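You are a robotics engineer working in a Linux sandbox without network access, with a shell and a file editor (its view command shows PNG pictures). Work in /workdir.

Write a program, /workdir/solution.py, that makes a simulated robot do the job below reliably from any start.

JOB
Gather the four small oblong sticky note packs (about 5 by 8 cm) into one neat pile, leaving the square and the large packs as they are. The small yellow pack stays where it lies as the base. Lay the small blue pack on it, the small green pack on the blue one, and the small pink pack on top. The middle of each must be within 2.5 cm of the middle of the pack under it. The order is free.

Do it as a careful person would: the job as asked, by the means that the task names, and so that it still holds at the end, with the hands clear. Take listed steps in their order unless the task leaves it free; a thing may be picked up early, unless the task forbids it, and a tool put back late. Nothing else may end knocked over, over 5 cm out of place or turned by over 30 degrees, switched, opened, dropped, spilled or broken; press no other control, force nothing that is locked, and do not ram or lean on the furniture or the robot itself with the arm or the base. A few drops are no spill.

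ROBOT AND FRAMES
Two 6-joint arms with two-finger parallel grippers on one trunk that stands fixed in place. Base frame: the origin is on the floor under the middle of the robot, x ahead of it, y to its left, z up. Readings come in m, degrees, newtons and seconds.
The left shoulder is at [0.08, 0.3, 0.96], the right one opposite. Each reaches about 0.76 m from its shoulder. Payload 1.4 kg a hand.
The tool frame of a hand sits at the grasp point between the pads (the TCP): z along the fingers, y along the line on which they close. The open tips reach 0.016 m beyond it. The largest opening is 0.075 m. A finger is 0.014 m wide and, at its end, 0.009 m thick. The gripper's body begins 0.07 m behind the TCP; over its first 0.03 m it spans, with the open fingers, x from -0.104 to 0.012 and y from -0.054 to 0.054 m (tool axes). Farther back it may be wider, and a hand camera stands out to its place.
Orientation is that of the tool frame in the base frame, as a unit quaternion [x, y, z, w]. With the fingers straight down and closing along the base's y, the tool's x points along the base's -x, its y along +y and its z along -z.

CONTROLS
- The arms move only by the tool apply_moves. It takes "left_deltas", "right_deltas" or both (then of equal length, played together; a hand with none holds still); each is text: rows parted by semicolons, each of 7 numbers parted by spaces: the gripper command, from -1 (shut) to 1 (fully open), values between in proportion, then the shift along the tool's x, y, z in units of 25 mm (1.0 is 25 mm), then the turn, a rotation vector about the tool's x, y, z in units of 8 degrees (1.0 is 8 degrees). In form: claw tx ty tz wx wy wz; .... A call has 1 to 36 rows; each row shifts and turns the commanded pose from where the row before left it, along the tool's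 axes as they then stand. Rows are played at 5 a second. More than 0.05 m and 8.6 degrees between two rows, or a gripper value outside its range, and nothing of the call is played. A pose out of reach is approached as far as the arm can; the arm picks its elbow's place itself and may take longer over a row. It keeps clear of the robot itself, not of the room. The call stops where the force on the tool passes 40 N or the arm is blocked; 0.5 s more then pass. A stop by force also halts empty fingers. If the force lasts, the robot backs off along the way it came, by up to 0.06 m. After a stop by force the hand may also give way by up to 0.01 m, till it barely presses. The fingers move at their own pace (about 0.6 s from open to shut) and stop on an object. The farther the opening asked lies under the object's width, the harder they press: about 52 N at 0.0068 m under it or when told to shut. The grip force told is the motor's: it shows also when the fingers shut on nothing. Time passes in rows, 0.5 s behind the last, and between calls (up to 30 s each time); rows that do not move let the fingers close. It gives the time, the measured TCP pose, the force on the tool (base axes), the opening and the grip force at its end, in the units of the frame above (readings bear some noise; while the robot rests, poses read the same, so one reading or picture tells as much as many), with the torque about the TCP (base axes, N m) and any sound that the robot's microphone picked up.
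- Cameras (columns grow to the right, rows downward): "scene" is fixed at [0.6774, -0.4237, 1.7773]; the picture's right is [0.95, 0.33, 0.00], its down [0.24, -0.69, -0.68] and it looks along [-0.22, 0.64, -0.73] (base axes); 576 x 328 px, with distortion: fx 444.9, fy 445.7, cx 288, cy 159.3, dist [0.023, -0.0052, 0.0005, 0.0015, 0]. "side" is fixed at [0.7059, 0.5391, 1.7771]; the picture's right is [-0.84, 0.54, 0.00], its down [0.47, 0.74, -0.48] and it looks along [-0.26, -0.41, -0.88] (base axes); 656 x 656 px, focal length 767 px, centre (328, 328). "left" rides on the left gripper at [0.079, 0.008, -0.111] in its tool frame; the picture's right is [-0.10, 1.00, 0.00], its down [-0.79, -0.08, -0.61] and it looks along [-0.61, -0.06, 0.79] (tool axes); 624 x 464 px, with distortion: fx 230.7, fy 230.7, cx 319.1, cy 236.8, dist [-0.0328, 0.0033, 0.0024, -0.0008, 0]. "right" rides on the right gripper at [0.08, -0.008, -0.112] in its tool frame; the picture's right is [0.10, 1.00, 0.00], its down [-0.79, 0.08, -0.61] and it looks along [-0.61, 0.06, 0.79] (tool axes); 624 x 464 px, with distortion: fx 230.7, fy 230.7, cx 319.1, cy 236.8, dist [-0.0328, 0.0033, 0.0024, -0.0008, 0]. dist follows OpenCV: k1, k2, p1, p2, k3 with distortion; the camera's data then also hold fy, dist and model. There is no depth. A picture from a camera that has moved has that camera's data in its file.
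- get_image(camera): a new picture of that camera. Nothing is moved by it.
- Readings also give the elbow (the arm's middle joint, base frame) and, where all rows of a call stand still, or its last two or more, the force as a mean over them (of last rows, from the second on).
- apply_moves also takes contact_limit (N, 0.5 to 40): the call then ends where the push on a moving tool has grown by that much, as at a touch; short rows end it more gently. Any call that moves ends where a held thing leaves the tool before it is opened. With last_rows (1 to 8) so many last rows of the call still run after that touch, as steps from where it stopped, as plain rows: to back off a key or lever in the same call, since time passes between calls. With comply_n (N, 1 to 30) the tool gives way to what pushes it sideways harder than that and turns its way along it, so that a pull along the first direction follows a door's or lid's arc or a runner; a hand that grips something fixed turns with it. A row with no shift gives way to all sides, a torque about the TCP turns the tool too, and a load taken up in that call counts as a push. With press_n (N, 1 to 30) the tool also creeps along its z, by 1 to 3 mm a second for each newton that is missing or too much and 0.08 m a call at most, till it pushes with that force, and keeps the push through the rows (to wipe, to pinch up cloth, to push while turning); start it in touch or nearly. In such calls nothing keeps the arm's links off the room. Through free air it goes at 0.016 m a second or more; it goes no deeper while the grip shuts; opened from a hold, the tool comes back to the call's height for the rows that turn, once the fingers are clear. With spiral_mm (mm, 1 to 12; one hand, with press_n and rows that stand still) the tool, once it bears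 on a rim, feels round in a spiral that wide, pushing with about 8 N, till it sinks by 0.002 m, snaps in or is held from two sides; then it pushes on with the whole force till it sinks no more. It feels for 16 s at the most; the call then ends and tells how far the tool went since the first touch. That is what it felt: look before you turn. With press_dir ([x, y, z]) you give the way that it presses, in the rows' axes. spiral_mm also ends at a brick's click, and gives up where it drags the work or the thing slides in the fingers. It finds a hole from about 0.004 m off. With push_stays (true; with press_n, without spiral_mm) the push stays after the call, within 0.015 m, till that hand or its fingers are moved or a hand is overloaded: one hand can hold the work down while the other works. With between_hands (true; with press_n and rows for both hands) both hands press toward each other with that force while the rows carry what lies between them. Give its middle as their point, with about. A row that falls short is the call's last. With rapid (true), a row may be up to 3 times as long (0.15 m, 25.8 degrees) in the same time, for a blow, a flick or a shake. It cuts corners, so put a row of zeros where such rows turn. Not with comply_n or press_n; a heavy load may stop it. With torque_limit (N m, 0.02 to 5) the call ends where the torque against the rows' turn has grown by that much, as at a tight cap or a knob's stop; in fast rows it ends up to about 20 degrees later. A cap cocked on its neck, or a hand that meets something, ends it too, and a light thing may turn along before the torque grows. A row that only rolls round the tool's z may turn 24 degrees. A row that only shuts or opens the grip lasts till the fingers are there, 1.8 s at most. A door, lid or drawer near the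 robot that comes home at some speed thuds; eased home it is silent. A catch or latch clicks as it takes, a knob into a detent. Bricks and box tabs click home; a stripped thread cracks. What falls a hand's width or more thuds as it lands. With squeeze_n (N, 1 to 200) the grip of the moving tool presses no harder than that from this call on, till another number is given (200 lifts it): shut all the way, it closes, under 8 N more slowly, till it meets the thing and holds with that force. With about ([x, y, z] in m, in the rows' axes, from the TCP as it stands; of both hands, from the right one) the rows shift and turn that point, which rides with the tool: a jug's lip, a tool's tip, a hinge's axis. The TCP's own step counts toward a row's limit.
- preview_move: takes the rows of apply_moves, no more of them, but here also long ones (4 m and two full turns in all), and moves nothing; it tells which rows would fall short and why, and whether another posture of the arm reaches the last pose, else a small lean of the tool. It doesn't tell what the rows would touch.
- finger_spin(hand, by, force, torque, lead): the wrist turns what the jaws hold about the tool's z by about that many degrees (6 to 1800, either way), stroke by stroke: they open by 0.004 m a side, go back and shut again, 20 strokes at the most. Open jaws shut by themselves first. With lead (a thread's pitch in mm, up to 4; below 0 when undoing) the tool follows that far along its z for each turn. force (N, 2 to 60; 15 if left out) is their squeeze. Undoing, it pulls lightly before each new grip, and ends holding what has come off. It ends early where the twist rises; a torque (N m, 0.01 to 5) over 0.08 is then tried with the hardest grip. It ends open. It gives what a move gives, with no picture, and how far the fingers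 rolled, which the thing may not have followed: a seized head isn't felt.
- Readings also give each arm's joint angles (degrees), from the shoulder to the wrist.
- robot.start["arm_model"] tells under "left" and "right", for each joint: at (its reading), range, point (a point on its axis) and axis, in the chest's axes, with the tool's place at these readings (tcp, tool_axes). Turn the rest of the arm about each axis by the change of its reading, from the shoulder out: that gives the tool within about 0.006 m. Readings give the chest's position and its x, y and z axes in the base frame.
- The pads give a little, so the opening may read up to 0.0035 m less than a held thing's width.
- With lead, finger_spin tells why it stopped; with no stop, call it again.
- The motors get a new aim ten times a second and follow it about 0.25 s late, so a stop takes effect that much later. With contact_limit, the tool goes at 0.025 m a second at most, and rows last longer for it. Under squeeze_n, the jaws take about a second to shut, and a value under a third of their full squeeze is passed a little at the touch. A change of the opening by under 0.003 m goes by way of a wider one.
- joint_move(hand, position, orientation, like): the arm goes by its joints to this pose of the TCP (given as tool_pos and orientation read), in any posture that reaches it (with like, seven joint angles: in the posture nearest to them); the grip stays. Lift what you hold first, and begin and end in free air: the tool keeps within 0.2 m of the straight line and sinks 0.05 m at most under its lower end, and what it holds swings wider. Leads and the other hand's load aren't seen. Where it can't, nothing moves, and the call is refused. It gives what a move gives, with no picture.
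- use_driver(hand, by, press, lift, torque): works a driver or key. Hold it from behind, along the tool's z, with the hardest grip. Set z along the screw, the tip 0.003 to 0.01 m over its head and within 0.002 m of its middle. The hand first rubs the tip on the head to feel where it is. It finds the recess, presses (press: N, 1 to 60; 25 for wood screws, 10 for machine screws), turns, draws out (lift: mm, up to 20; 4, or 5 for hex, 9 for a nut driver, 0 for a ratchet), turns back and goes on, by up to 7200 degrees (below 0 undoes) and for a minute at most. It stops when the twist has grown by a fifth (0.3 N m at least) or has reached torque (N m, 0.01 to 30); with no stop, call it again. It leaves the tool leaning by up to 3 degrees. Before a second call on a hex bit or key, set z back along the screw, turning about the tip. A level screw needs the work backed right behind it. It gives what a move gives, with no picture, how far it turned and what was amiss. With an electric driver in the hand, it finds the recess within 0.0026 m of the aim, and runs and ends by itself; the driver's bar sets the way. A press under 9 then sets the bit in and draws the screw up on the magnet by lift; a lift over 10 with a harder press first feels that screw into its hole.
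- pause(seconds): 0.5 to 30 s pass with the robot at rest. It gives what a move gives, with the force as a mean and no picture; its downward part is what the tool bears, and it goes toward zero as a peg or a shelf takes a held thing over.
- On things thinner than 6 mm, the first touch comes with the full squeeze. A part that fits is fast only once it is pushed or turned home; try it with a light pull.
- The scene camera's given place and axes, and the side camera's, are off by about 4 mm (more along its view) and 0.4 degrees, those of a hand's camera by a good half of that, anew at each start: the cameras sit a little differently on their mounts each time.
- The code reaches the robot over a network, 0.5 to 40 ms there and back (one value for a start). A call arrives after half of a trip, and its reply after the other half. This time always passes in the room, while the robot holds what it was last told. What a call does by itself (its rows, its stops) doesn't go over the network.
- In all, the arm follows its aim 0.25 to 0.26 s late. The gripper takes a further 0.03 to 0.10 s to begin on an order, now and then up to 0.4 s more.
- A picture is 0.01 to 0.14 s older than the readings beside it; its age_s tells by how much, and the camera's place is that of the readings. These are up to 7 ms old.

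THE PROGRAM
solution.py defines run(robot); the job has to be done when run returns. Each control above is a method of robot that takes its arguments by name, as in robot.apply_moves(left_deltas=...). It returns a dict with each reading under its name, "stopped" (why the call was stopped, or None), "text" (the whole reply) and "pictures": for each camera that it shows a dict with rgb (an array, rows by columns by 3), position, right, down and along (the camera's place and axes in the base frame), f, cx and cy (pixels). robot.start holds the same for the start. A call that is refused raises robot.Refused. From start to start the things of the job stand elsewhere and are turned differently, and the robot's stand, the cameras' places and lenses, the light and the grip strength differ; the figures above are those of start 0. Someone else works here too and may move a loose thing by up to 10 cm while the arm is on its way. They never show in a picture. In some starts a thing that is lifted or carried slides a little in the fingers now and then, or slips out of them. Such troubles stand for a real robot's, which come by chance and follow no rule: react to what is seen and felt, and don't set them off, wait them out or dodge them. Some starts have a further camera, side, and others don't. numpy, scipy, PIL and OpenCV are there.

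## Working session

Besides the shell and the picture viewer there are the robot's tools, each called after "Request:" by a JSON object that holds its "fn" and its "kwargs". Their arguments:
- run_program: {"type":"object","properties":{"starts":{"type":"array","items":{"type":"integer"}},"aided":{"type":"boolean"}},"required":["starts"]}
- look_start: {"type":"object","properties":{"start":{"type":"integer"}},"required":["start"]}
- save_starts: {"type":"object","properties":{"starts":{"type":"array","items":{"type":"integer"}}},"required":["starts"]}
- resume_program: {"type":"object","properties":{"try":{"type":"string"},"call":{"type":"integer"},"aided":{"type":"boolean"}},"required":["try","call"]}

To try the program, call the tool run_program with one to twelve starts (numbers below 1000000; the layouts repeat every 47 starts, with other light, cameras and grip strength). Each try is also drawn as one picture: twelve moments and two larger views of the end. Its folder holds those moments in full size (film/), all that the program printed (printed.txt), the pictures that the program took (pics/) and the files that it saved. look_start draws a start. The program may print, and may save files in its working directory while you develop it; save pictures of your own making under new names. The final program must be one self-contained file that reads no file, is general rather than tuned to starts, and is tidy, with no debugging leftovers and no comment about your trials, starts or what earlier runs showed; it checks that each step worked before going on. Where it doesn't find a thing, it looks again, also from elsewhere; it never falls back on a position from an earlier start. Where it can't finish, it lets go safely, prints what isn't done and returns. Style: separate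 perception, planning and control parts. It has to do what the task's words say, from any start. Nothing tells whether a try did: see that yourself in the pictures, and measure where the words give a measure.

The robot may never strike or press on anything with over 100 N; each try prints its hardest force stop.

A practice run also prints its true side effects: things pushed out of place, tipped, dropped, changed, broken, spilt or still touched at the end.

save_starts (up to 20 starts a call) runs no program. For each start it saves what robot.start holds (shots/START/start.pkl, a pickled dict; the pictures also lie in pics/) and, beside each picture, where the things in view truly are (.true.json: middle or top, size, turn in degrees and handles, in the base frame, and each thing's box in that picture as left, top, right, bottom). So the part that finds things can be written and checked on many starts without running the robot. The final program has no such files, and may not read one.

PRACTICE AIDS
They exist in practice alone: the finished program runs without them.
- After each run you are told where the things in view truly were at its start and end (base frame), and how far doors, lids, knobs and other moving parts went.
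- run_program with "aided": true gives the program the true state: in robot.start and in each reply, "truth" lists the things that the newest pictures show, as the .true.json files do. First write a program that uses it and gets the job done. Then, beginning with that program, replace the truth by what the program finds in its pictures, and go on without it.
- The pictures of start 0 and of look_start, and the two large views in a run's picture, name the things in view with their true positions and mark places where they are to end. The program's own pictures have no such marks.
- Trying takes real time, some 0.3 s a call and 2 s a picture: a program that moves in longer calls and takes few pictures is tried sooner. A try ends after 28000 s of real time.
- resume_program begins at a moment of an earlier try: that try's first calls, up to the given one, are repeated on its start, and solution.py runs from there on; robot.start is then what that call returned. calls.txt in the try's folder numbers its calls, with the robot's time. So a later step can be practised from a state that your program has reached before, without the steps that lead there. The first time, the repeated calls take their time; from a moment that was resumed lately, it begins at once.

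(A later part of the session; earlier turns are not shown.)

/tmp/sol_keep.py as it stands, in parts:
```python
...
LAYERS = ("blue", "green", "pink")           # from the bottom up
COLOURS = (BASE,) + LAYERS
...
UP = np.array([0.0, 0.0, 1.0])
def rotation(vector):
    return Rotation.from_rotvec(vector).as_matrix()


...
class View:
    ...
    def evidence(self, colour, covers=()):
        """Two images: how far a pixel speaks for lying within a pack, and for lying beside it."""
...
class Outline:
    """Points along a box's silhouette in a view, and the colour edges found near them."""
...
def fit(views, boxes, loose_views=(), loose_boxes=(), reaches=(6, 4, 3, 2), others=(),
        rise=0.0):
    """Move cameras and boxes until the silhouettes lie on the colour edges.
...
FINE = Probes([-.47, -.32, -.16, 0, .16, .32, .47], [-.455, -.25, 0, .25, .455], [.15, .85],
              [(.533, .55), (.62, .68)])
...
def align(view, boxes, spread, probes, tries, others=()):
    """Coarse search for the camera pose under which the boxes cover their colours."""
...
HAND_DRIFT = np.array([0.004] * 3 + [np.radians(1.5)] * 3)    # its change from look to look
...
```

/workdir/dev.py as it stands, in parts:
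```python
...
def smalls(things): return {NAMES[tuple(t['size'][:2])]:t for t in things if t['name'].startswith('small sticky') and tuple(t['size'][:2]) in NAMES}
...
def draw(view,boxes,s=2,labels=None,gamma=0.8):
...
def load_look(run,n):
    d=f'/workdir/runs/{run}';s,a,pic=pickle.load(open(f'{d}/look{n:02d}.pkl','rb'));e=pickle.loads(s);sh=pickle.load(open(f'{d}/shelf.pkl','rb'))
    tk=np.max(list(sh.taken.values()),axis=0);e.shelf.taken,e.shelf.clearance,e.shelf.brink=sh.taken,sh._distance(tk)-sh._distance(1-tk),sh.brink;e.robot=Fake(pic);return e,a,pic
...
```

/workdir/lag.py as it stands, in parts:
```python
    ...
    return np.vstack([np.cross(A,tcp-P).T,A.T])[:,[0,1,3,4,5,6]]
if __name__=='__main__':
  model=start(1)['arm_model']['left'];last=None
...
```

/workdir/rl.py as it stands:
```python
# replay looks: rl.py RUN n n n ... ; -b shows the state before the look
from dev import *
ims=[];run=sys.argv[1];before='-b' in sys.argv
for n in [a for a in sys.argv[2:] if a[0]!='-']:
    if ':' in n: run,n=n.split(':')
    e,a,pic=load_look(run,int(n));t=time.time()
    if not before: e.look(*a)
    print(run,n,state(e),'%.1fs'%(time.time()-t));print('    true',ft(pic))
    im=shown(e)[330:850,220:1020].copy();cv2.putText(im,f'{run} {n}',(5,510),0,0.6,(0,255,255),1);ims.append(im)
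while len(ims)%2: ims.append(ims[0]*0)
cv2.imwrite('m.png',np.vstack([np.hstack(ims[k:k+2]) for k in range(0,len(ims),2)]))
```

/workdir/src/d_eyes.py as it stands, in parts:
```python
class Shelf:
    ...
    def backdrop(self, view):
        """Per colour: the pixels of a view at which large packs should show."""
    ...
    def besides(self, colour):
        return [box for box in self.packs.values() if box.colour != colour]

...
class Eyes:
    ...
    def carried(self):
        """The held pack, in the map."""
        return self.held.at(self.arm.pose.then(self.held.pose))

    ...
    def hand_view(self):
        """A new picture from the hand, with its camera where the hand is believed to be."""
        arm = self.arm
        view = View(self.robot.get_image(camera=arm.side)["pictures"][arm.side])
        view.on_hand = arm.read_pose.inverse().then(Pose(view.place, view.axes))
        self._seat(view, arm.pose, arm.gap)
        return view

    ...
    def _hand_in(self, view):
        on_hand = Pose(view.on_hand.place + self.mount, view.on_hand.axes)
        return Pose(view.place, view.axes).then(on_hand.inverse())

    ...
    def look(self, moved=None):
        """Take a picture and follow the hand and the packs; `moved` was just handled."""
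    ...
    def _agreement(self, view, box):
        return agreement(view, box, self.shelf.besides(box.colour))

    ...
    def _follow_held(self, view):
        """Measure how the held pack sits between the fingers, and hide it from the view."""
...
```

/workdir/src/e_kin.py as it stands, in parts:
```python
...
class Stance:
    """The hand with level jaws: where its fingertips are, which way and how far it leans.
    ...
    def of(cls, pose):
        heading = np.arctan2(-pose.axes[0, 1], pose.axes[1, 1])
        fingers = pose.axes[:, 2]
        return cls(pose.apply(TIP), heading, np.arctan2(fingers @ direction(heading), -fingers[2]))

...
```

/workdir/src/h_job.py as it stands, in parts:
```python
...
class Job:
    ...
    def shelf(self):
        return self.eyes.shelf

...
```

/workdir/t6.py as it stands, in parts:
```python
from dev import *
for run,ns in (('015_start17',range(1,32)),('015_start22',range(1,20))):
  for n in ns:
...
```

Request:
{"fn": "run_program", "kwargs": {"starts": [17,22,9,10,11,12,13,14], "aided": true}}

```text
start 17: the program ran to its end; ended at 318 s after 157 calls; force stops 0; side effects: none; picture: runs/023_start17/film.png
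truly, at the start (base frame, m): small sticky note pack middle [0.583, 0.172, 0.925], turned -160.0 degrees; small sticky note pack middle [0.679, 0.316, 0.925], turned 82.0 degrees; small sticky note pack middle [0.589, 0.021, 0.925], turned -110.0 degrees; small sticky note pack middle [0.584, 0.353, 0.925], turned 97.0 degrees; bottle cap middle [0.595, 0.315, 0.826], turned -87.0 degrees; bottle cap middle [0.595, 0.251, 0.826], turned -91.0 degrees; bottle cap middle [0.595, 0.188, 0.826], turned -89.0 degrees; face mask pouch middle [0.636, -0.238, 1.003], turned -94.0 degrees; face mask pouch middle [0.643, -0.346, 1.001], turned -98.0 degrees; rice wine bottle middle [0.595, 0.315, 0.731], turned -87.0 degrees; rice wine bottle middle [0.595, 0.251, 0.731], turned -91.0 degrees; bottle cap middle [0.595, 0.124, 0.826], turned -94.0 degrees; bottle cap middle [0.647, 0.208, 0.826], turned -90.0 degrees; rice wine bottle middle [0.595, 0.188, 0.731], turned -89.0 degrees; bottle cap middle [0.647, 0.143, 0.826], turned -86.0 degrees; lid middle [0.61, 0.435, 0.722], turned -100.0 degrees
truly, at the end (base frame, m): small sticky note pack middle [0.677, 0.316, 0.935], turned -152.0 degrees; small sticky note pack middle [0.679, 0.316, 0.925], turned 82.0 degrees; small sticky note pack middle [0.681, 0.317, 0.945], turned -153.0 degrees; small sticky note pack middle [0.679, 0.317, 0.956], turned -167.0 degrees; bottle cap middle [0.595, 0.251, 0.826], turned -91.0 degrees; face mask pouch middle [0.636, -0.238, 1.003], turned -94.0 degrees; extra large sticky note pack middle [0.635, 0.486, 0.925], turned -73.0 degrees; large sticky note pack middle [0.627, 0.51, 0.935], turned -82.0 degrees; face mask pouch middle [0.643, -0.346, 1.001], turned -98.0 degrees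; bottle cap middle [0.595, 0.188, 0.826], turned -89.0 degrees; bottle cap middle [0.647, 0.208, 0.826], turned -90.0 degrees; bottle cap middle [0.595, 0.124, 0.826], turned -94.0 degrees; face mask pouch middle [0.687, -0.221, 0.998], turned -92.0 degrees; bottle cap middle [0.595, -0.066, 0.826], turned -86.0 degrees; large sticky note pack middle [0.787, 0.344, 0.925], turned -84.0 degrees; bottle cap middle [0.647, 0.143, 0.826], turned -86.0 degrees
The four small packs are piled: yellow, blue, green, pink.

start 22: the program ran to its end; ended at 207 s after 110 calls; force stops 0; side effects: none; picture: runs/023_start22/film.png
truly, at the start (base frame, m): small sticky note pack middle [0.598, 0.184, 0.925], turned 74.0 degrees; small sticky note pack middle [0.692, 0.332, 0.925], turned -82.0 degrees; small sticky note pack middle [0.6, 0.076, 0.925], turned -139.0 degrees; small sticky note pack middle [0.578, 0.344, 0.925], turned -89.0 degrees; bottle cap middle [0.595, 0.315, 0.826], turned -87.0 degrees; bottle cap middle [0.595, 0.251, 0.826], turned -91.0 degrees; bottle cap middle [0.595, 0.188, 0.826], turned -89.0 degrees; face mask pouch middle [0.636, -0.238, 1.003], turned -94.0 degrees; rice wine bottle middle [0.595, 0.315, 0.731], turned -87.0 degrees; face mask pouch middle [0.643, -0.346, 1.001], turned -98.0 degrees; rice wine bottle middle [0.595, 0.251, 0.731], turned -91.0 degrees; bottle cap middle [0.595, 0.124, 0.826], turned -94.0 degrees; bottle cap middle [0.647, 0.208, 0.826], turned -90.0 degrees; rice wine bottle middle [0.595, 0.188, 0.731], turned -89.0 degrees; lid middle [0.61, 0.435, 0.722], turned -100.0 degrees; bottle cap middle [0.647, 0.143, 0.826], turned -86.0 degrees
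truly, at the end (base frame, m): small sticky note pack middle [0.696, 0.332, 0.935], turned -6.0 degrees; small sticky note pack middle [0.692, 0.332, 0.925], turned -82.0 degrees; small sticky note pack middle [0.7, 0.331, 0.945], turned 174.0 degrees; small sticky note pack middle [0.701, 0.335, 0.956], turned 177.0 degrees; extra large sticky note pack middle [0.635, 0.486, 0.925], turned -73.0 degrees; large sticky note pack middle [0.627, 0.51, 0.935], turned -82.0 degrees; bottle cap middle [0.595, 0.315, 0.826], turned -87.0 degrees; bottle cap middle [0.595, 0.251, 0.826], turned -91.0 degrees; face mask pouch middle [0.636, -0.238, 1.003], turned -94.0 degrees; face mask pouch middle [0.643, -0.346, 1.001], turned -98.0 degrees; bottle cap middle [0.595, 0.188, 0.826], turned -89.0 degrees; bottle cap middle [0.647, 0.208, 0.826], turned -90.0 degrees; large sticky note pack middle [0.787, 0.344, 0.925], turned -84.0 degrees; face mask pouch middle [0.687, -0.221, 0.998], turned -92.0 degrees; bottle cap middle [0.595, -0.066, 0.826], turned -86.0 degrees; large sticky note pack middle [0.793, 0.229, 0.935], turned -90.0 degrees
The four small packs are piled: yellow, blue, green, pink.

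start 9: the program ran to its end; ended at 138 s after 74 calls; force stops 0; side effects: none; picture: runs/023_start9/film.png
truly, at the start (base frame, m): small sticky note pack middle [0.546, 0.189, 0.925], turned -155.0 degrees; small sticky note pack middle [0.642, 0.332, 0.925], turned -82.0 degrees; small sticky note pack middle [0.533, 0.086, 0.925], turned -108.0 degrees; small sticky note pack middle [0.535, 0.322, 0.925], turned -38.0 degrees; bottle cap middle [0.545, 0.315, 0.826], turned -87.0 degrees; bottle cap middle [0.545, 0.251, 0.826], turned -91.0 degrees; bottle cap middle [0.545, 0.188, 0.826], turned -89.0 degrees; bottle cap middle [0.597, 0.208, 0.826], turned -90.0 degrees; rice wine bottle middle [0.545, 0.315, 0.731], turned -87.0 degrees; rice wine bottle middle [0.545, 0.251, 0.731], turned -91.0 degrees; bottle cap middle [0.545, 0.124, 0.826], turned -94.0 degrees; rice wine bottle middle [0.545, 0.188, 0.731], turned -89.0 degrees; bottle cap middle [0.597, 0.143, 0.826], turned -86.0 degrees; lid middle [0.56, 0.435, 0.722], turned -100.0 degrees; extra large sticky note pack middle [0.585, 0.486, 0.925], turned -73.0 degrees; large sticky note pack middle [0.577, 0.51, 0.935], turned -82.0 degrees
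truly, at the end (base frame, m): small sticky note pack middle [0.647, 0.334, 0.935], turned 148.0 degrees; small sticky note pack middle [0.642, 0.332, 0.925], turned -82.0 degrees; small sticky note pack middle [0.644, 0.336, 0.945], turned -33.0 degrees; small sticky note pack middle [0.647, 0.331, 0.956], turned -32.0 degrees; extra large sticky note pack middle [0.585, 0.486, 0.925], turned -73.0 degrees; large sticky note pack middle [0.577, 0.51, 0.935], turned -82.0 degrees; bottle cap middle [0.545, 0.315, 0.826], turned -87.0 degrees; bottle cap middle [0.545, 0.251, 0.826], turned -91.0 degrees; large sticky note pack middle [0.737, 0.344, 0.925], turned -84.0 degrees; bottle cap middle [0.545, 0.188, 0.826], turned -89.0 degrees; bottle cap middle [0.597, 0.208, 0.826], turned -90.0 degrees; large sticky note pack middle [0.743, 0.229, 0.935], turned -90.0 degrees; large sticky note pack middle [0.738, 0.222, 0.925], turned -85.0 degrees; square sticky note pack middle [0.691, 0.5, 0.925], turned -105.0 degrees; face mask pouch middle [0.586, -0.238, 1.003], turned -94.0 degrees; face mask pouch middle [0.593, -0.346, 1.001], turned -98.0 degrees
The four small packs are piled: yellow, blue, green, pink.

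start 10: the program ran to its end; ended at 124 s after 81 calls; force stops 0; side effects: none; picture: runs/023_start10/film.png
truly, at the start (base frame, m): small sticky note pack middle [0.569, 0.199, 0.925], turned 105.0 degrees; small sticky note pack middle [0.642, 0.332, 0.925], turned -82.0 degrees; small sticky note pack middle [0.614, 0.068, 0.925], turned 174.0 degrees; small sticky note pack middle [0.531, 0.334, 0.925], turned -20.0 degrees; bottle cap middle [0.545, 0.315, 0.826], turned -87.0 degrees; bottle cap middle [0.545, 0.251, 0.826], turned -91.0 degrees; bottle cap middle [0.545, 0.188, 0.826], turned -89.0 degrees; rice wine bottle middle [0.545, 0.315, 0.731], turned -87.0 degrees; rice wine bottle middle [0.545, 0.251, 0.731], turned -91.0 degrees; face mask pouch middle [0.586, -0.238, 1.003], turned -94.0 degrees; bottle cap middle [0.545, 0.124, 0.826], turned -94.0 degrees; face mask pouch middle [0.593, -0.346, 1.001], turned -98.0 degrees; bottle cap middle [0.597, 0.208, 0.826], turned -90.0 degrees; rice wine bottle middle [0.545, 0.188, 0.731], turned -89.0 degrees; lid middle [0.56, 0.435, 0.722], turned -100.0 degrees; bottle cap middle [0.597, 0.143, 0.826], turned -86.0 degrees
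truly, at the end (base frame, m): small sticky note pack middle [0.649, 0.333, 0.935], turned 140.0 degrees; small sticky note pack middle [0.644, 0.334, 0.925], turned -82.0 degrees; small sticky note pack middle [0.651, 0.332, 0.945], turned 140.0 degrees; small sticky note pack middle [0.65, 0.333, 0.956], turned -34.0 degrees; extra large sticky note pack middle [0.585, 0.486, 0.925], turned -73.0 degrees; large sticky note pack middle [0.577, 0.51, 0.935], turned -82.0 degrees; bottle cap middle [0.545, 0.315, 0.826], turned -87.0 degrees; bottle cap middle [0.545, 0.251, 0.826], turned -91.0 degrees; large sticky note pack middle [0.737, 0.344, 0.925], turned -84.0 degrees; large sticky note pack middle [0.743, 0.229, 0.935], turned -90.0 degrees; bottle cap middle [0.597, 0.208, 0.826], turned -90.0 degrees; bottle cap middle [0.545, 0.188, 0.826], turned -89.0 degrees; large sticky note pack middle [0.738, 0.222, 0.925], turned -85.0 degrees; square sticky note pack middle [0.691, 0.5, 0.925], turned -105.0 degrees; face mask pouch middle [0.586, -0.238, 1.003], turned -94.0 degrees; face mask pouch middle [0.593, -0.346, 1.001], turned -98.0 degrees
The four small packs are piled: yellow, blue, green, pink.

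start 11: the program ran to its end; ended at 141 s after 71 calls; force stops 0; side effects: none; picture: runs/023_start11/film.png
truly, at the start (base frame, m): small sticky note pack middle [0.537, 0.183, 0.925], turned -126.0 degrees; small sticky note pack middle [0.592, 0.332, 0.925], turned -82.0 degrees; small sticky note pack middle [0.517, 0.078, 0.925], turned -90.0 degrees; small sticky note pack middle [0.494, 0.335, 0.925], turned -90.0 degrees; bottle cap middle [0.495, 0.315, 0.826], turned -87.0 degrees; bottle cap middle [0.495, 0.251, 0.826], turned -91.0 degrees; bottle cap middle [0.495, 0.188, 0.826], turned -89.0 degrees; face mask pouch middle [0.536, -0.238, 1.003], turned -94.0 degrees; face mask pouch middle [0.543, -0.346, 1.001], turned -98.0 degrees; rice wine bottle middle [0.495, 0.315, 0.731], turned -87.0 degrees; bottle cap middle [0.495, 0.124, 0.826], turned -94.0 degrees; rice wine bottle middle [0.495, 0.251, 0.731], turned -91.0 degrees; bottle cap middle [0.547, 0.208, 0.826], turned -90.0 degrees; rice wine bottle middle [0.495, 0.188, 0.731], turned -89.0 degrees; bottle cap middle [0.547, 0.143, 0.826], turned -86.0 degrees; face mask pouch middle [0.587, -0.221, 0.998], turned -92.0 degrees
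truly, at the end (base frame, m): small sticky note pack middle [0.599, 0.341, 0.935], turned 154.0 degrees; small sticky note pack middle [0.593, 0.333, 0.925], turned -82.0 degrees; small sticky note pack middle [0.596, 0.34, 0.945], turned -26.0 degrees; small sticky note pack middle [0.602, 0.342, 0.956], turned 152.0 degrees; extra large sticky note pack middle [0.535, 0.486, 0.925], turned -73.0 degrees; large sticky note pack middle [0.527, 0.51, 0.935], turned -82.0 degrees; large sticky note pack middle [0.687, 0.344, 0.925], turned -84.0 degrees; large sticky note pack middle [0.693, 0.229, 0.935], turned -90.0 degrees; face mask pouch middle [0.536, -0.238, 1.003], turned -94.0 degrees; face mask pouch middle [0.543, -0.346, 1.001], turned -98.0 degrees; large sticky note pack middle [0.688, 0.222, 0.925], turned -85.0 degrees; square sticky note pack middle [0.641, 0.5, 0.925], turned -105.0 degrees; bottle cap middle [0.547, 0.208, 0.826], turned -90.0 degrees; bottle cap middle [0.495, 0.188, 0.826], turned -89.0 degrees; bottle cap middle [0.547, 0.143, 0.826], turned -86.0 degrees; face mask pouch middle [0.587, -0.221, 0.998], turned -92.0 degrees
The four small packs are piled: yellow, blue, green, pink.

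start 12: the program ran to its end; ended at 158 s after 86 calls; force stops 0; side effects: none; picture: runs/023_start12/film.png
truly, at the start (base frame, m): small sticky note pack middle [0.528, 0.197, 0.925], turned 78.0 degrees; small sticky note pack middle [0.626, 0.305, 0.925], turned -92.0 degrees; small sticky note pack middle [0.575, 0.054, 0.925], turned -2.0 degrees; small sticky note pack middle [0.52, 0.325, 0.925], turned -94.0 degrees; bottle cap middle [0.545, 0.315, 0.826], turned -87.0 degrees; bottle cap middle [0.545, 0.251, 0.826], turned -91.0 degrees; bottle cap middle [0.545, 0.188, 0.826], turned -89.0 degrees; bottle cap middle [0.597, 0.208, 0.826], turned -90.0 degrees; rice wine bottle middle [0.545, 0.315, 0.731], turned -87.0 degrees; rice wine bottle middle [0.545, 0.251, 0.731], turned -91.0 degrees; bottle cap middle [0.545, 0.124, 0.826], turned -94.0 degrees; rice wine bottle middle [0.545, 0.188, 0.731], turned -89.0 degrees; bottle cap middle [0.597, 0.143, 0.826], turned -86.0 degrees; lid middle [0.56, 0.435, 0.722], turned -100.0 degrees; extra large sticky note pack middle [0.585, 0.486, 0.925], turned -73.0 degrees; large sticky note pack middle [0.577, 0.51, 0.935], turned -82.0 degrees
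truly, at the end (base frame, m): small sticky note pack middle [0.634, 0.307, 0.935], turned -129.0 degrees; small sticky note pack middle [0.626, 0.305, 0.925], turned -92.0 degrees; small sticky note pack middle [0.631, 0.305, 0.945], turned 43.0 degrees; small sticky note pack middle [0.629, 0.31, 0.956], turned -138.0 degrees; extra large sticky note pack middle [0.585, 0.486, 0.925], turned -73.0 degrees; bottle cap middle [0.545, 0.251, 0.826], turned -91.0 degrees; large sticky note pack middle [0.577, 0.51, 0.935], turned -82.0 degrees; bottle cap middle [0.545, 0.188, 0.826], turned -89.0 degrees; large sticky note pack middle [0.737, 0.344, 0.925], turned -84.0 degrees; bottle cap middle [0.597, 0.208, 0.826], turned -90.0 degrees; large sticky note pack middle [0.743, 0.229, 0.935], turned -90.0 degrees; large sticky note pack middle [0.738, 0.222, 0.925], turned -85.0 degrees; bottle cap middle [0.597, 0.143, 0.826], turned -86.0 degrees; bottle cap middle [0.545, 0.124, 0.826], turned -94.0 degrees; square sticky note pack middle [0.691, 0.5, 0.925], turned -105.0 degrees; face mask pouch middle [0.586, -0.238, 1.003], turned -94.0 degrees
The four small packs are piled: yellow, blue, green, pink.

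start 13: the program ran to its end; ended at 182 s after 81 calls; force stops 0; side effects: none; picture: runs/023_start13/film.png
truly, at the start (base frame, m): small sticky note pack middle [0.588, 0.238, 0.925], turned -117.0 degrees; small sticky note pack middle [0.642, 0.382, 0.925], turned -82.0 degrees; small sticky note pack middle [0.586, 0.107, 0.925], turned -2.0 degrees; small sticky note pack middle [0.544, 0.385, 0.925], turned -90.0 degrees; bottle cap middle [0.545, 0.301, 0.826], turned -91.0 degrees; bottle cap middle [0.545, 0.238, 0.826], turned -89.0 degrees; bottle cap middle [0.545, 0.365, 0.826], turned -87.0 degrees; bottle cap middle [0.545, 0.174, 0.826], turned -94.0 degrees; bottle cap middle [0.597, 0.258, 0.826], turned -90.0 degrees; rice wine bottle middle [0.545, 0.301, 0.731], turned -91.0 degrees; bottle cap middle [0.597, 0.193, 0.826], turned -86.0 degrees; rice wine bottle middle [0.545, 0.238, 0.731], turned -89.0 degrees; rice wine bottle middle [0.545, 0.365, 0.731], turned -87.0 degrees; bottle cap middle [0.545, 0.111, 0.826], turned -85.0 degrees; rice wine bottle middle [0.545, 0.174, 0.731], turned -94.0 degrees; bottle cap middle [0.597, 0.129, 0.826], turned -90.0 degrees
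truly, at the end (base frame, m): small sticky note pack middle [0.654, 0.39, 0.935], turned -144.0 degrees; small sticky note pack middle [0.637, 0.383, 0.925], turned -86.0 degrees; small sticky note pack middle [0.653, 0.388, 0.945], turned 31.0 degrees; small sticky note pack middle [0.653, 0.392, 0.956], turned -148.0 degrees; extra large sticky note pack middle [0.585, 0.536, 0.925], turned -73.0 degrees; bottle cap middle [0.545, 0.301, 0.826], turned -91.0 degrees; large sticky note pack middle [0.577, 0.56, 0.935], turned -82.0 degrees; bottle cap middle [0.545, 0.238, 0.826], turned -89.0 degrees; bottle cap middle [0.597, 0.258, 0.826], turned -90.0 degrees; large sticky note pack middle [0.737, 0.394, 0.925], turned -84.0 degrees; large sticky note pack middle [0.743, 0.279, 0.935], turned -90.0 degrees; large sticky note pack middle [0.738, 0.272, 0.925], turned -85.0 degrees; face mask pouch middle [0.593, -0.296, 1.001], turned -98.0 degrees; square sticky note pack middle [0.691, 0.55, 0.925], turned -105.0 degrees; bottle cap middle [0.545, 0.174, 0.826], turned -94.0 degrees; bottle cap middle [0.597, 0.193, 0.826], turned -86.0 degrees
The four small packs are piled: yellow, blue, green, pink.

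start 14: the program ran to its end; ended at 184 s after 76 calls; force stops 0; side effects: none; picture: runs/023_start14/film.png
truly, at the start (base frame, m): small sticky note pack middle [0.559, 0.23, 0.925], turned -38.0 degrees; small sticky note pack middle [0.634, 0.377, 0.925], turned -70.0 degrees; small sticky note pack middle [0.531, 0.042, 0.925], turned 49.0 degrees; small sticky note pack middle [0.544, 0.385, 0.925], turned -90.0 degrees; bottle cap middle [0.545, 0.301, 0.826], turned -91.0 degrees; bottle cap middle [0.545, 0.238, 0.826], turned -89.0 degrees; bottle cap middle [0.545, 0.365, 0.826], turned -87.0 degrees; bottle cap middle [0.545, 0.174, 0.826], turned -94.0 degrees; bottle cap middle [0.597, 0.258, 0.826], turned -90.0 degrees; rice wine bottle middle [0.545, 0.301, 0.731], turned -91.0 degrees; bottle cap middle [0.597, 0.193, 0.826], turned -86.0 degrees; rice wine bottle middle [0.545, 0.238, 0.731], turned -89.0 degrees; rice wine bottle middle [0.545, 0.365, 0.731], turned -87.0 degrees; bottle cap middle [0.545, 0.111, 0.826], turned -85.0 degrees; rice wine bottle middle [0.545, 0.174, 0.731], turned -94.0 degrees; bottle cap middle [0.597, 0.129, 0.826], turned -90.0 degrees
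truly, at the end (base frame, m): small sticky note pack middle [0.64, 0.378, 0.935], turned -25.0 degrees; small sticky note pack middle [0.634, 0.377, 0.925], turned -70.0 degrees; small sticky note pack middle [0.637, 0.379, 0.945], turned -19.0 degrees; small sticky note pack middle [0.642, 0.384, 0.956], turned 158.0 degrees; extra large sticky note pack middle [0.585, 0.536, 0.925], turned -73.0 degrees; bottle cap middle [0.545, 0.301, 0.826], turned -91.0 degrees; large sticky note pack middle [0.577, 0.56, 0.935], turned -82.0 degrees; bottle cap middle [0.545, 0.238, 0.826], turned -89.0 degrees; bottle cap middle [0.597, 0.258, 0.826], turned -90.0 degrees; large sticky note pack middle [0.737, 0.394, 0.925], turned -84.0 degrees; large sticky note pack middle [0.743, 0.279, 0.935], turned -90.0 degrees; large sticky note pack middle [0.738, 0.272, 0.925], turned -85.0 degrees; face mask pouch middle [0.593, -0.296, 1.001], turned -98.0 degrees; bottle cap middle [0.545, 0.174, 0.826], turned -94.0 degrees; bottle cap middle [0.597, 0.193, 0.826], turned -86.0 degrees; square sticky note pack middle [0.691, 0.55, 0.925], turned -105.0 degrees
The four small packs are piled: yellow, blue, green, pink.
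```

```bash
cd /workdir; python sm.py 023 | cut -c1-250; grep -h SHORT runs/023*/dbg.txt | head; grep -v '^        \.' runs/023_start13/dbg.txt | cut -c1-200 | sed -n 2,34p
```

```text
023_start9 S lag -13..6 | 5/10 4/10 6/11 y0 |  Sc kb pl i kg pl i kp pl i i L
023_start10 S lag -15..6 | 5/10 2/10 1/11 y3 |  Sc kb pl i kg pl i kp pl i i L
023_start11 S lag -13..4 | 10/10 3/10 6/11 y1 |  Sc kb pl SLIP i kg pl i kp pl i i L
023_start12 S lag -14..5 | 8/10 4/10 5/11 y0 |  Sc kb pl i kg pl i kp pl SLIP i kp pl i i L
023_start13 S lag -21..9 | 18/10 2/10 4/11 y5 |  Sc kb pl i <y5> kg pl i kp pl i i L
023_start14 S lag -12..8 | 6/10 3/10 7/11 y0 |  Sc kb pl i kg pl i kp pl i i L
023_start17 S lag -20..8 | 2/10 4/10 2/11 y0 |  Sc kb pl i PUSHg kg i PUSHg kg pl SLIP i kg pl i PUSHp kp pl i i L
023_start22 S lag -14..9 | 4/10 4/10 4/11 y0 |  Sc PUSHb kb pl SLIP i kb pl SLIP i kb pl i kg pl i kp pl i i L
== survey
    chart 0.9120 mount [ 0.  -1.5  1.2] ('0.9216', 'y[654 389 -0 y-81 l0] b[597 243 -0 y63 l0] g[600 112 -0 y-2 l0] p[554 390 -0 y-89 l0]') 22.4s
   plan_grasp -> ((597 243 1.5 h55 t48) 0.0750) 0.1s
== pick b[597 243 -0 y63 l0] (597 243 1.5 h55 t48) 0.0750
    look 1 at (594 243 51.6 h55 t48) off [4.6 2.5 3.7] [-1.4 -3.2  1.4] y[654 391 -0 y-81 l0] b[597 242 -0 y64 l0] g[600 112 -0 y-2 l0]? p[554 390 -0 y-90 l0]   2.9s
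       true b[588 238 0 y63 l0] y[642 382 0 y-82 l0] g[586 107 0 y-2 l0] p[544 385 0 y-90 l0]
    look 2 at (597 243 26.5 h56 t47) off [5.5 3.6 2.1] [-1.4 -2.7  1.6] y[655 390 -0 y-81 l0] b[597 242 -0 y64 l0] g[600 112 -0 y-2 l0]? p[554 390 -0 y-89 l0]   3.5s
       true b[588 238 0 y63 l0] y[642 382 0 y-82 l0] g[586 107 0 y-2 l0] p[544 385 0 y-90 l0]
     lower (597 242 1.5 h56 t48) at (597 242 1.7 h55 t47) gap 75.0 sl 14 t39
     set_opening 0.0000 at (597 242 1.1 h56 t48) gap 52.5 sl 14 t40
== place .
    look 3 at (645 384 59.8 h43 t49) off [-2.2  0.4 10.1] [-1.6 -4.  -0.1] y[656 391 -0 y-81 l0] g[600 112 -0 y-2 l0]? p[553 389 -0 y-90 l0]  held b[648 386 60 y43 l1] 2.3s
       true b[643 384 55 y44 l1] y[642 382 0 y-82 l0] g[586 107 0 y-2 l0] p[544 385 0 y-90 l0]
     lower (653 390 13.5 h39 t48) at (657 390 15.2 h39 t51) gap 52.5 sl 22 t71
     set_opening 0.0750 at (655 391 12.8 h39 t51) gap 75.1 sl 25 t72
== inspect b[660 391 10 y39 l0] blue
    look 4 blue at (595 384 63.0 h10 t34) off [3.1 5.  4. ] [-0.2 -3.   0.8] y[656 391 -0 y-81 l0]? g[600 112 -0 y-2 l0]? p[553 389 -0 y-90 l0] b[661 395 10 y36 l0]   4.0s
       true b[654 390 10 y36 l0] y[637 383 0 y-86 l0] g[586 107 0 y-2 l0] p[544 385 0 y-90 l0]
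   plan_grasp -> ((584 112 1.5 h-6 t44) 0.0750) 0.1s
== pick g[600 112 -0 y-2 l0] (584 112 1.5 h-6 t44) 0.0750
    look 5 at (584 110 51.0 h-6 t43) off [6.5 2.8 5.6] [-1.  -2.2  0.6] y[656 391 -0 y-81 l0]? g[600 112 -0 y-2 l0] p[553 389 -0 y-90 l0]? b[661 395 10 y36 l0]?   2.0s
       true b[654 390 10 y36 l0] y[637 383 0 y-86 l0] g[586 107 0 y-2 l0] p[544 385 0 y-90 l0]
    look 6 at (583 112 24.0 h-6 t43) off [7.9 2.6 5.6] [-1.3 -1.8  0.6] y[656 391 -0 y-81 l0]? g[600 112 -0 y-2 l0] p[553 389 -0 y-90 l0]? b[661 395 10 y36 l0]?   1.6s
       true b[654 390 10 y36 l0] y[637 383 0 y-86 l0] g[586 107 0 y-2 l0] p[544 385 0 y-90 l0]
     lower (584 112 1.5 h-6 t44) at (583 112 -0.6 h-6 t43) gap 75.1 sl 72 t91
     set_opening 0.0000 at (583 112 -1.1 h-6 t44) gap 52.9 sl 72 t93
== place .
    look 7 at (639 380 51.3 h35 t44) off [3.1 4.2 6.4] [-1.2 -2.6 -0.1] y[656 391 -0 y-81 l0]? p[553 390 -0 y-90 l0] b[661 395 10 y36 l0]  held g[653 390 52 y34 l2] 2.7s
       true b[654 390 10 y36 l0] y[637 383 0 y-86 l0] g[646 384 52 y35 l1] p[544 385 0 y-90 l0]
     lower (644 384 23.4 h31 t42) at (645 385 22.6 h31 t42) gap 52.9 sl 14 t108
     set_opening 0.0750 at (645 385 20.5 h31 t42) gap 74.4 sl 15 t109
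== inspect g[659 393 20 y30 l0] green
    look 8 green at (597 383 69.7 h9 t35) off [2.7 5.2 4.7] [-0.3 -3.2  0.4] y[656 391 -0 y-81 l0]? p[553 390 -0 y90 l0] b[661 395 10 y36 l0] g[663 395 20 y31 l0]   3.7s
```

```bash
cd /workdir; python rl.py 023_start13 3 4 7 8 | cut -c1-200
```

```text
023_start13 3 tip [645. 384.  60.] y[656 391 -0 y-81 l0] g[600 112 -0 y-2 l0]? p[553 389 -0 y-90 l0] held b[648 386 60 y43 l1] 0.6s
    true b[643 384 55 y44 l1] y[642 382 0 y-82 l0] g[586 107 0 y-2 l0] p[544 385 0 y-90 l0]
023_start13 4 tip [595. 384.  63.] y[656 391 -0 y-81 l0]? g[600 112 -0 y-2 l0]? p[553 389 -0 y-90 l0] b[661 395 10 y36 l0] 1.4s
    true b[654 390 10 y36 l0] y[637 383 0 y-86 l0] g[586 107 0 y-2 l0] p[544 385 0 y-90 l0]
023_start13 7 tip [639. 380.  51.] y[656 391 -0 y-81 l0]? p[553 390 -0 y-90 l0] b[661 395 10 y36 l0] held g[653 390 52 y34 l2] 0.7s
    true b[654 390 10 y36 l0] y[637 383 0 y-86 l0] g[646 384 52 y35 l1] p[544 385 0 y-90 l0]
023_start13 8 tip [597. 383.  70.] y[656 391 -0 y-81 l0]? p[553 390 -0 y90 l0] b[661 395 10 y36 l0] g[663 395 20 y31 l0] 1.8s
    true b[654 390 10 y36 l0] y[637 383 0 y-86 l0] g[653 388 20 y31 l0] p[544 385 0 y-90 l0]
```

View /workdir/m.png

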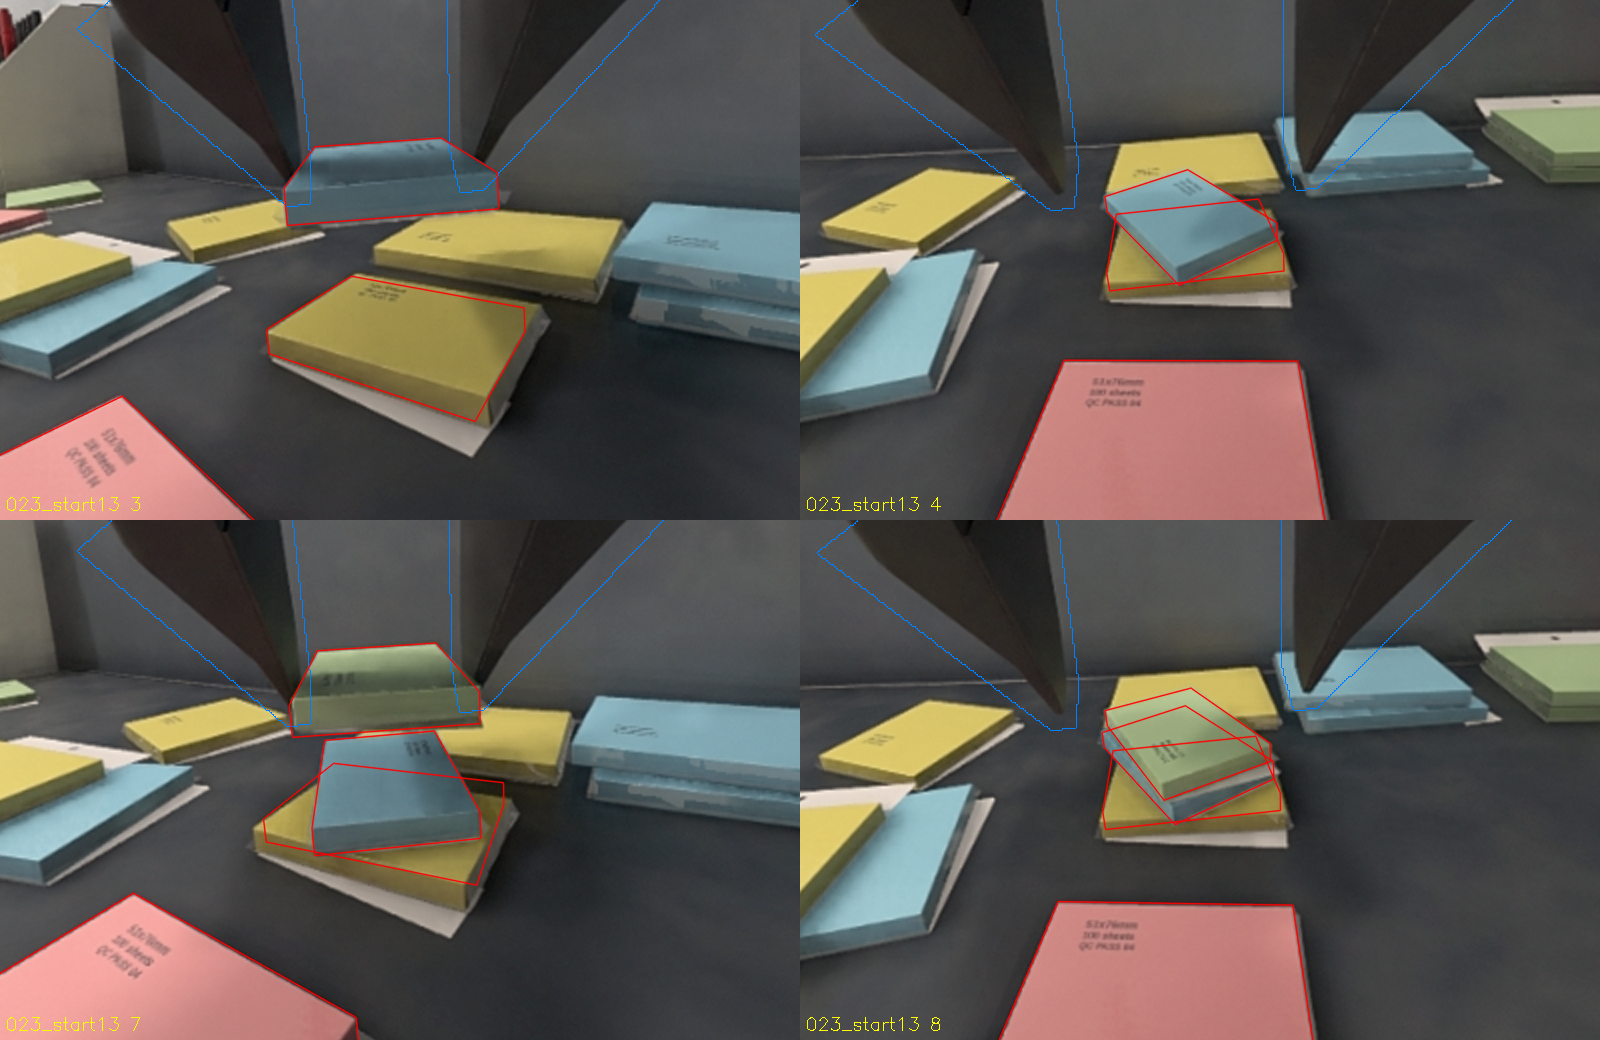

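```bash
cd /workdir; cat > t7.py <<'EOF'
from dev import *
run,n=sys.argv[1].split(':');e,a,pic=load_look(run,int(n))
view=e.hand_view();view.backdrop=e.shelf.backdrop(view)
if e.held is not None: e._follow_held(view)
packs=e.shelf.besides(None);ims=[]
def snap(tag,reach=8):
    im=draw(view,packs,2)
    bd=cv2.resize(view.backdrop['yellow'],None,fx=2,fy=2,interpolation=0);cv2.drawContours(im,cv2.findContours(bd,cv2.RETR_LIST,cv2.CHAIN_APPROX_NONE)[0],-1,(255,0,255),1)
    for b in packs:
        o=Outline(view,b,packs,reach)
        for p in o.edge: cv2.circle(im,tuple(int(v) for v in p*2+0.5),2,(0,255,0),-1)
    im=im[::-1,::-1][330:850,220:1020].copy();cv2.putText(im,tag,(5,510),0,0.6,(0,255,255),1);ims.append(im)
    print(tag,(Stance.of(e._hand_in(view)).tip-UP*e.shelf.height)*1000,[(b.colour,np.round(e._agreement(view,b),2)*100) for b in packs])
snap('believed')
steady=[b for b in packs if e._agreement(view,b)[1]>0.25]
align(view,steady,HAND_DRIFT,FINE,800,packs);snap('aligned')
fit([view],steady,[(view,HAND_DRIFT)],(),(8,6,4,3),packs);snap('fit')
ev=view.evidence('yellow')[0];ims.append(cv2.cvtColor(cv2.resize(np.clip(ev*255+110,0,255).astype(np.uint8),None,fx=2,fy=2)[::-1,::-1][330:850,220:1020].copy(),cv2.COLOR_GRAY2BGR))
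cv2.imwrite('m.png',np.vstack([np.hstack(ims[k:k+2]) for k in range(0,len(ims),2)]))
EOF
python t7.py 023_start13:3
```

```text
believed [652.2 387.5  51.7] [('yellow', array([51., 73.])), ('green', array([0., 0.])), ('pink', array([ 0., 49.]))]
aligned [649.5 387.2  55.5] [('yellow', array([70., 74.])), ('green', array([0., 0.])), ('pink', array([ 8., 48.]))]
fit [647.3 386.3  56.9] [('yellow', array([74., 74.])), ('green', array([0., 0.])), ('pink', array([89., 49.]))]
```

View /workdir/m.png

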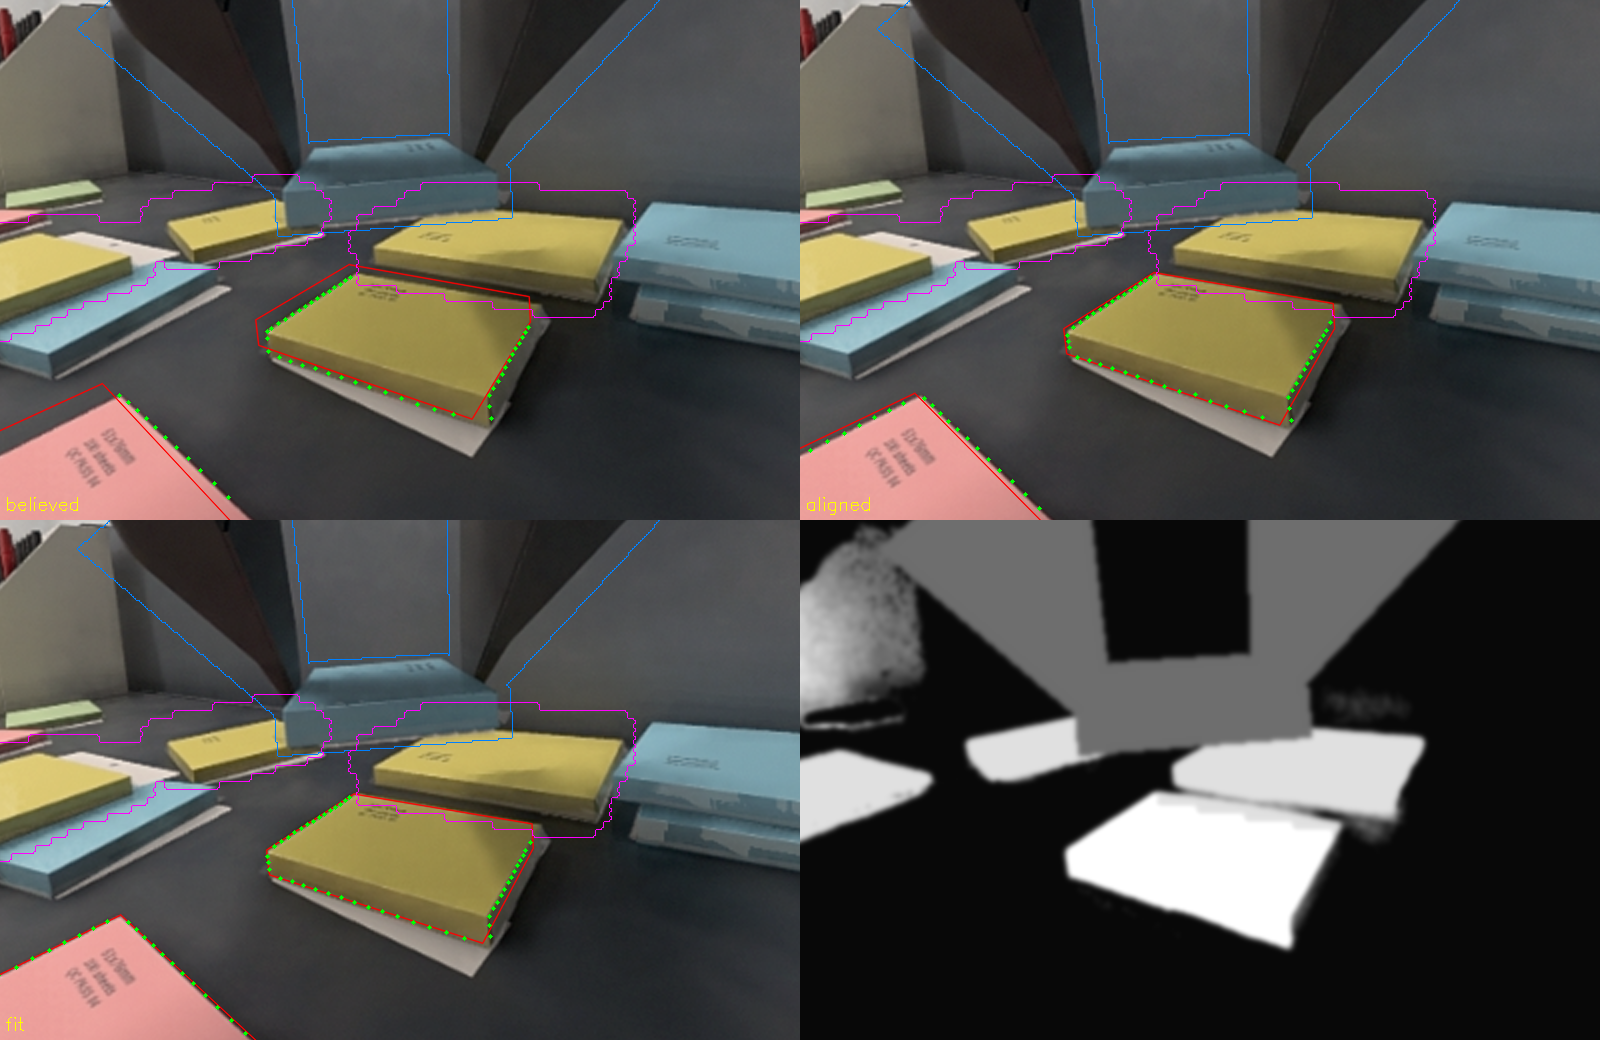

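```bash
cd /workdir; cat > ev.py <<'EOF'
# offline score of looks with a held pack, against the truth
from dev import *
import re,multiprocessing as mp
OFF={'blue':(0,0),'yellow':(0,-.0035),'green':(.0025,0),'pink':(0,-.0025)}
def cases(prefixes,held):
    out=[]
    for p in prefixes:
        for d in sorted(glob.glob(f'runs/{p}_*')):
            if d[5:] in('015_start17','015_start22','015_start28'): continue
            for l in open(d+'/dbg.txt'):
                m=re.match(r'    look (\d+)',l)
                if m and ('held' in l)==held: out.append((d[5:],int(m[1])))
    return out
def true_foot(c,t):
    return np.array(t['centre'])-0.005*UP+rotation(UP*np.radians(t['yaw']))@[*OFF[c],0]
def one(case):
    cv2.setNumThreads(1)
    e,a,pic=load_look(*case);e.look(*a);T=smalls(pic.get('truth',[]));h=e.shelf.height
    if e.held is None or e.held.colour not in T: return None
    c=e.held.colour;under=COLOURS[COLOURS.index(c)-1]
    if under not in T or under not in e.shelf.packs: return None
    return np.r_[1000*((e.carried.foot-e.shelf.packs[under].foot)-(true_foot(c,T[c])-true_foot(under,T[under]))),len(e.seen)]
def pile(case):
    cv2.setNumThreads(1)
    e,a,pic=load_look(*case);e.look(*a);T=smalls(pic.get('truth',[]));P=e.shelf.packs;r=[]
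    for lo,up in zip(COLOURS,LAYERS):
        if lo in T and up in T and lo in P and up in P and 0.005<T[up]['centre'][2]-T[lo]['centre'][2]<0.015 and np.hypot(*(np.array(T[up]['centre'])-T[lo]['centre'])[:2])<0.04:
            r.append(np.r_[1000*((P[up].foot-P[lo].foot)-(true_foot(up,T[up])-true_foot(lo,T[lo]))),COLOURS.index(up)])
    return r
if __name__=='__main__':
    pre=sys.argv[2:]
    with mp.Pool(2) as pool:
        if 'h' in sys.argv[1]:
            C=cases(pre,True);R=pool.map(one,C);ok=[(c,r) for c,r in zip(C,R) if r is not None];E=np.array([r for _,r in ok])
            print('held',len(E),'of',len(C),'mean',E[:,:3].mean(0),'rms',np.sqrt((E[:,:3]**2).mean(0)))
            for k in np.argsort(-np.linalg.norm(E[:,:3],axis=1))[:6]: print('  ',ok[k][0],E[k])
        if 'p' in sys.argv[1]:
            C=[c for c in cases(pre,False) if pickle.load(open(f'runs/{c[0]}/look{c[1]:02d}.pkl','rb'))[1]];R=pool.map(pile,C);ok=[(c,x) for c,r in zip(C,R) for x in r];E=np.array([r for _,r in ok])
            for k in (1,2,3): print('pile',k,(E[:,3]==k).sum(),'mean',E[E[:,3]==k,:2].mean(0),'rms',np.sqrt((E[E[:,3]==k,:2]**2).mean(0)))
            for k in np.argsort(-np.linalg.norm(E[:,:2],axis=1))[:8]: print('  ',ok[k][0],E[k])
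EOF
export OMP_NUM_THREADS=1 OPENBLAS_NUM_THREADS=1; time python ev.py hp 014 015 023
```

```text
held 57 of 57 mean [-0.9 -0.8  0.4] rms [6.3 3.3 2. ]
   ('015_start4', 8) [23.  -1.7  1.4  3. ]
   ('015_start4', 7) [19.6 -3.   3.5  3. ]
   ('023_start13', 3) [-12.9  -8.2   4.6   2. ]
   ('015_start6', 3) [-8.4 -0.1 12.9  3. ]
   ('015_start4', 3) [-12.4  -1.3  -0.5   1. ]
   ('014_start0', 3) [-9.4 -4.  -0.5  2. ]
pile 1 80 mean [-4.4 -0.9] rms [8.6 2.3]
pile 2 56 mean [-0.2  0. ] rms [0.9 1. ]
pile 3 34 mean [ 1.5 -0.4] rms [2.6 4.6]
   ('023_start13', 13) [-16.4  -4.2   0.    1. ]
   ('023_start13', 12) [-16.4  -4.3   0.    1. ]
   ('023_start13', 4) [-15.5  -3.8   0.    1. ]
   ('023_start13', 8) [-15.2  -3.8   0.    1. ]
   ('014_start27', 13) [-10.6   5.2   0.    1. ]
   ('014_start27', 9) [-10.4   5.3   0.    1. ]
   ('014_start27', 14) [-10.5   5.1   0.    1. ]
   ('014_start27', 4) [-11.5  -1.4   0.    1. ]
real	1m26.769s
user	2m35.271s
sys	0m6.681s
```

```bash
cd /workdir; cat > /tmp/off.py <<'EOF'
import sys;sys.path.insert(0,'/workdir')
from dev import *
import ev
A=[];b=[]
for run,n in ev.cases(['014','015','023'],False):
    if n!=2: continue
    e,a,pic=load_look(run,n);T=smalls(pic['truth']);P=e.shelf.packs;cs=[c for c in COLOURS if c in T and c in P]
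    for c in cs:
        for d in cs:
            if c<d and np.linalg.norm(P[c].foot-P[d].foot)<0.17:
                row=np.zeros((2,8))
                for s,k in((1,c),(-1,d)): row[:,2*COLOURS.index(k):2*COLOURS.index(k)+2]=s*rotation(UP*np.radians(T[k]['yaw']))[:2,:2]
                A.append(row);b.append(((P[c].foot-P[d].foot)-(np.array(T[c]['centre'])-T[d]['centre']))[:2])
A=np.vstack(A);b=np.concatenate(b);x=np.linalg.lstsq(A,b,rcond=None)[0];print(COLOURS,x*1000,(A@x-b).std()*1000,len(b))
EOF
python /tmp/off.py; grep -v '^        \.' runs/015_start4/dbg.txt | cut -c1-220 | grep -A9 'look 6'; python rl.py 015_start4 7 8 015_start6:3 015_start4:3 | cut -c1-200
```

```text
('yellow', 'blue', 'green', 'pink') [-1.1  5.5 -0.1  0.2  3.3  0.1 -0.1  2.9] 1.7636210658026938 118
    look 6 at (586 9 21.2 h-63 t46) off [-3.   5.1  3.8] [-0.7  2.   0.4] y[694 332 -0 y-81 l0]? g[589 -17 -0 y-85 l0] p[587 342 -0 y28 l0]? b[696 332 10 y-6 l0]?   3.1s
       true b[700 334 10 y-7 l0] y[692 332 0 y-82 l0] g[590 -13 0 y-86 l0] p[592 343 0 y27 l0]
     lower (587 7 1.5 h-63 t48) at (587 7 0.0 h-63 t47) gap 74.5 sl 22 t60
     set_opening 0.0000 at (587 7 0.5 h-63 t48) gap 52.7 sl 23 t62
== place .
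    look 7 at (667 326 53.2 h-6 t50) off [-7.5 -1.1  5. ] [-1.6 -0.1  0.2] y[694 332 -0 y-81 l0] p[586 342 -0 y28 l0] b[696 332 10 y-6 l0]  held g[722 320 57 y-6 l3] 4.4s
       true b[700 334 10 y-7 l0] y[692 332 0 y-82 l0] g[704 325 54 y-6 l3] p[592 343 0 y27 l0]
    look 8 at (637 337 38.4 h-5 t48) off [-7.3 -0.9  4.1] [-2.1  0.4  0.5] y[694 332 -0 y-81 l0] p[586 342 -0 y28 l0] b[695 332 10 y-6 l0]  held g[696 332 40 y-5 l5] 2.9s
       true b[700 334 10 y-7 l0] y[692 332 0 y-82 l0] g[675 336 39 y-5 l1] p[592 343 0 y27 l0]
     lower (636 337 23.0 h-5 t50) at (635 337 23.8 h-5 t49) gap 52.7 sl 64 t73
015_start4 7 tip [667. 326.  53.] y[694 332 -0 y-81 l0] p[586 342 -0 y28 l0] b[696 332 10 y-6 l0] held g[722 320 57 y-6 l3] 0.9s
    true b[700 334 10 y-7 l0] y[692 332 0 y-82 l0] g[704 325 54 y-6 l3] p[592 343 0 y27 l0]
015_start4 8 tip [637. 337.  38.] y[694 332 -0 y-81 l0] p[586 342 -0 y28 l0] b[695 332 10 y-6 l0] held g[696 332 40 y-5 l5] 0.8s
    true b[700 334 10 y-7 l0] y[692 332 0 y-82 l0] g[675 336 39 y-5 l1] p[592 343 0 y27 l0]
015_start6 3 tip [631. 333.  41.] y[643 333 0 y-82 l0] g[536 99 0 y18 l0] p[538 345 0 y-50 l0] held b[642 325 41 y-40 l7] 0.8s
    true b[646 324 28 y-41 l27] y[642 332 0 y-82 l0] g[539 98 0 y19 l0] p[540 342 0 y-49 l0]
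015_start4 3 tip [690. 336.  57.] y[693 332 -0 y-81 l0] g[589 -17 -0 y-86 l0]? p[587 342 -0 y28 l0]? held b[687 336 57 y-16 l1] 0.4s
    true b[695 336 57 y-15 l1] y[692 332 0 y-82 l0] g[590 -13 0 y-86 l0] p[592 343 0 y27 l0]
```

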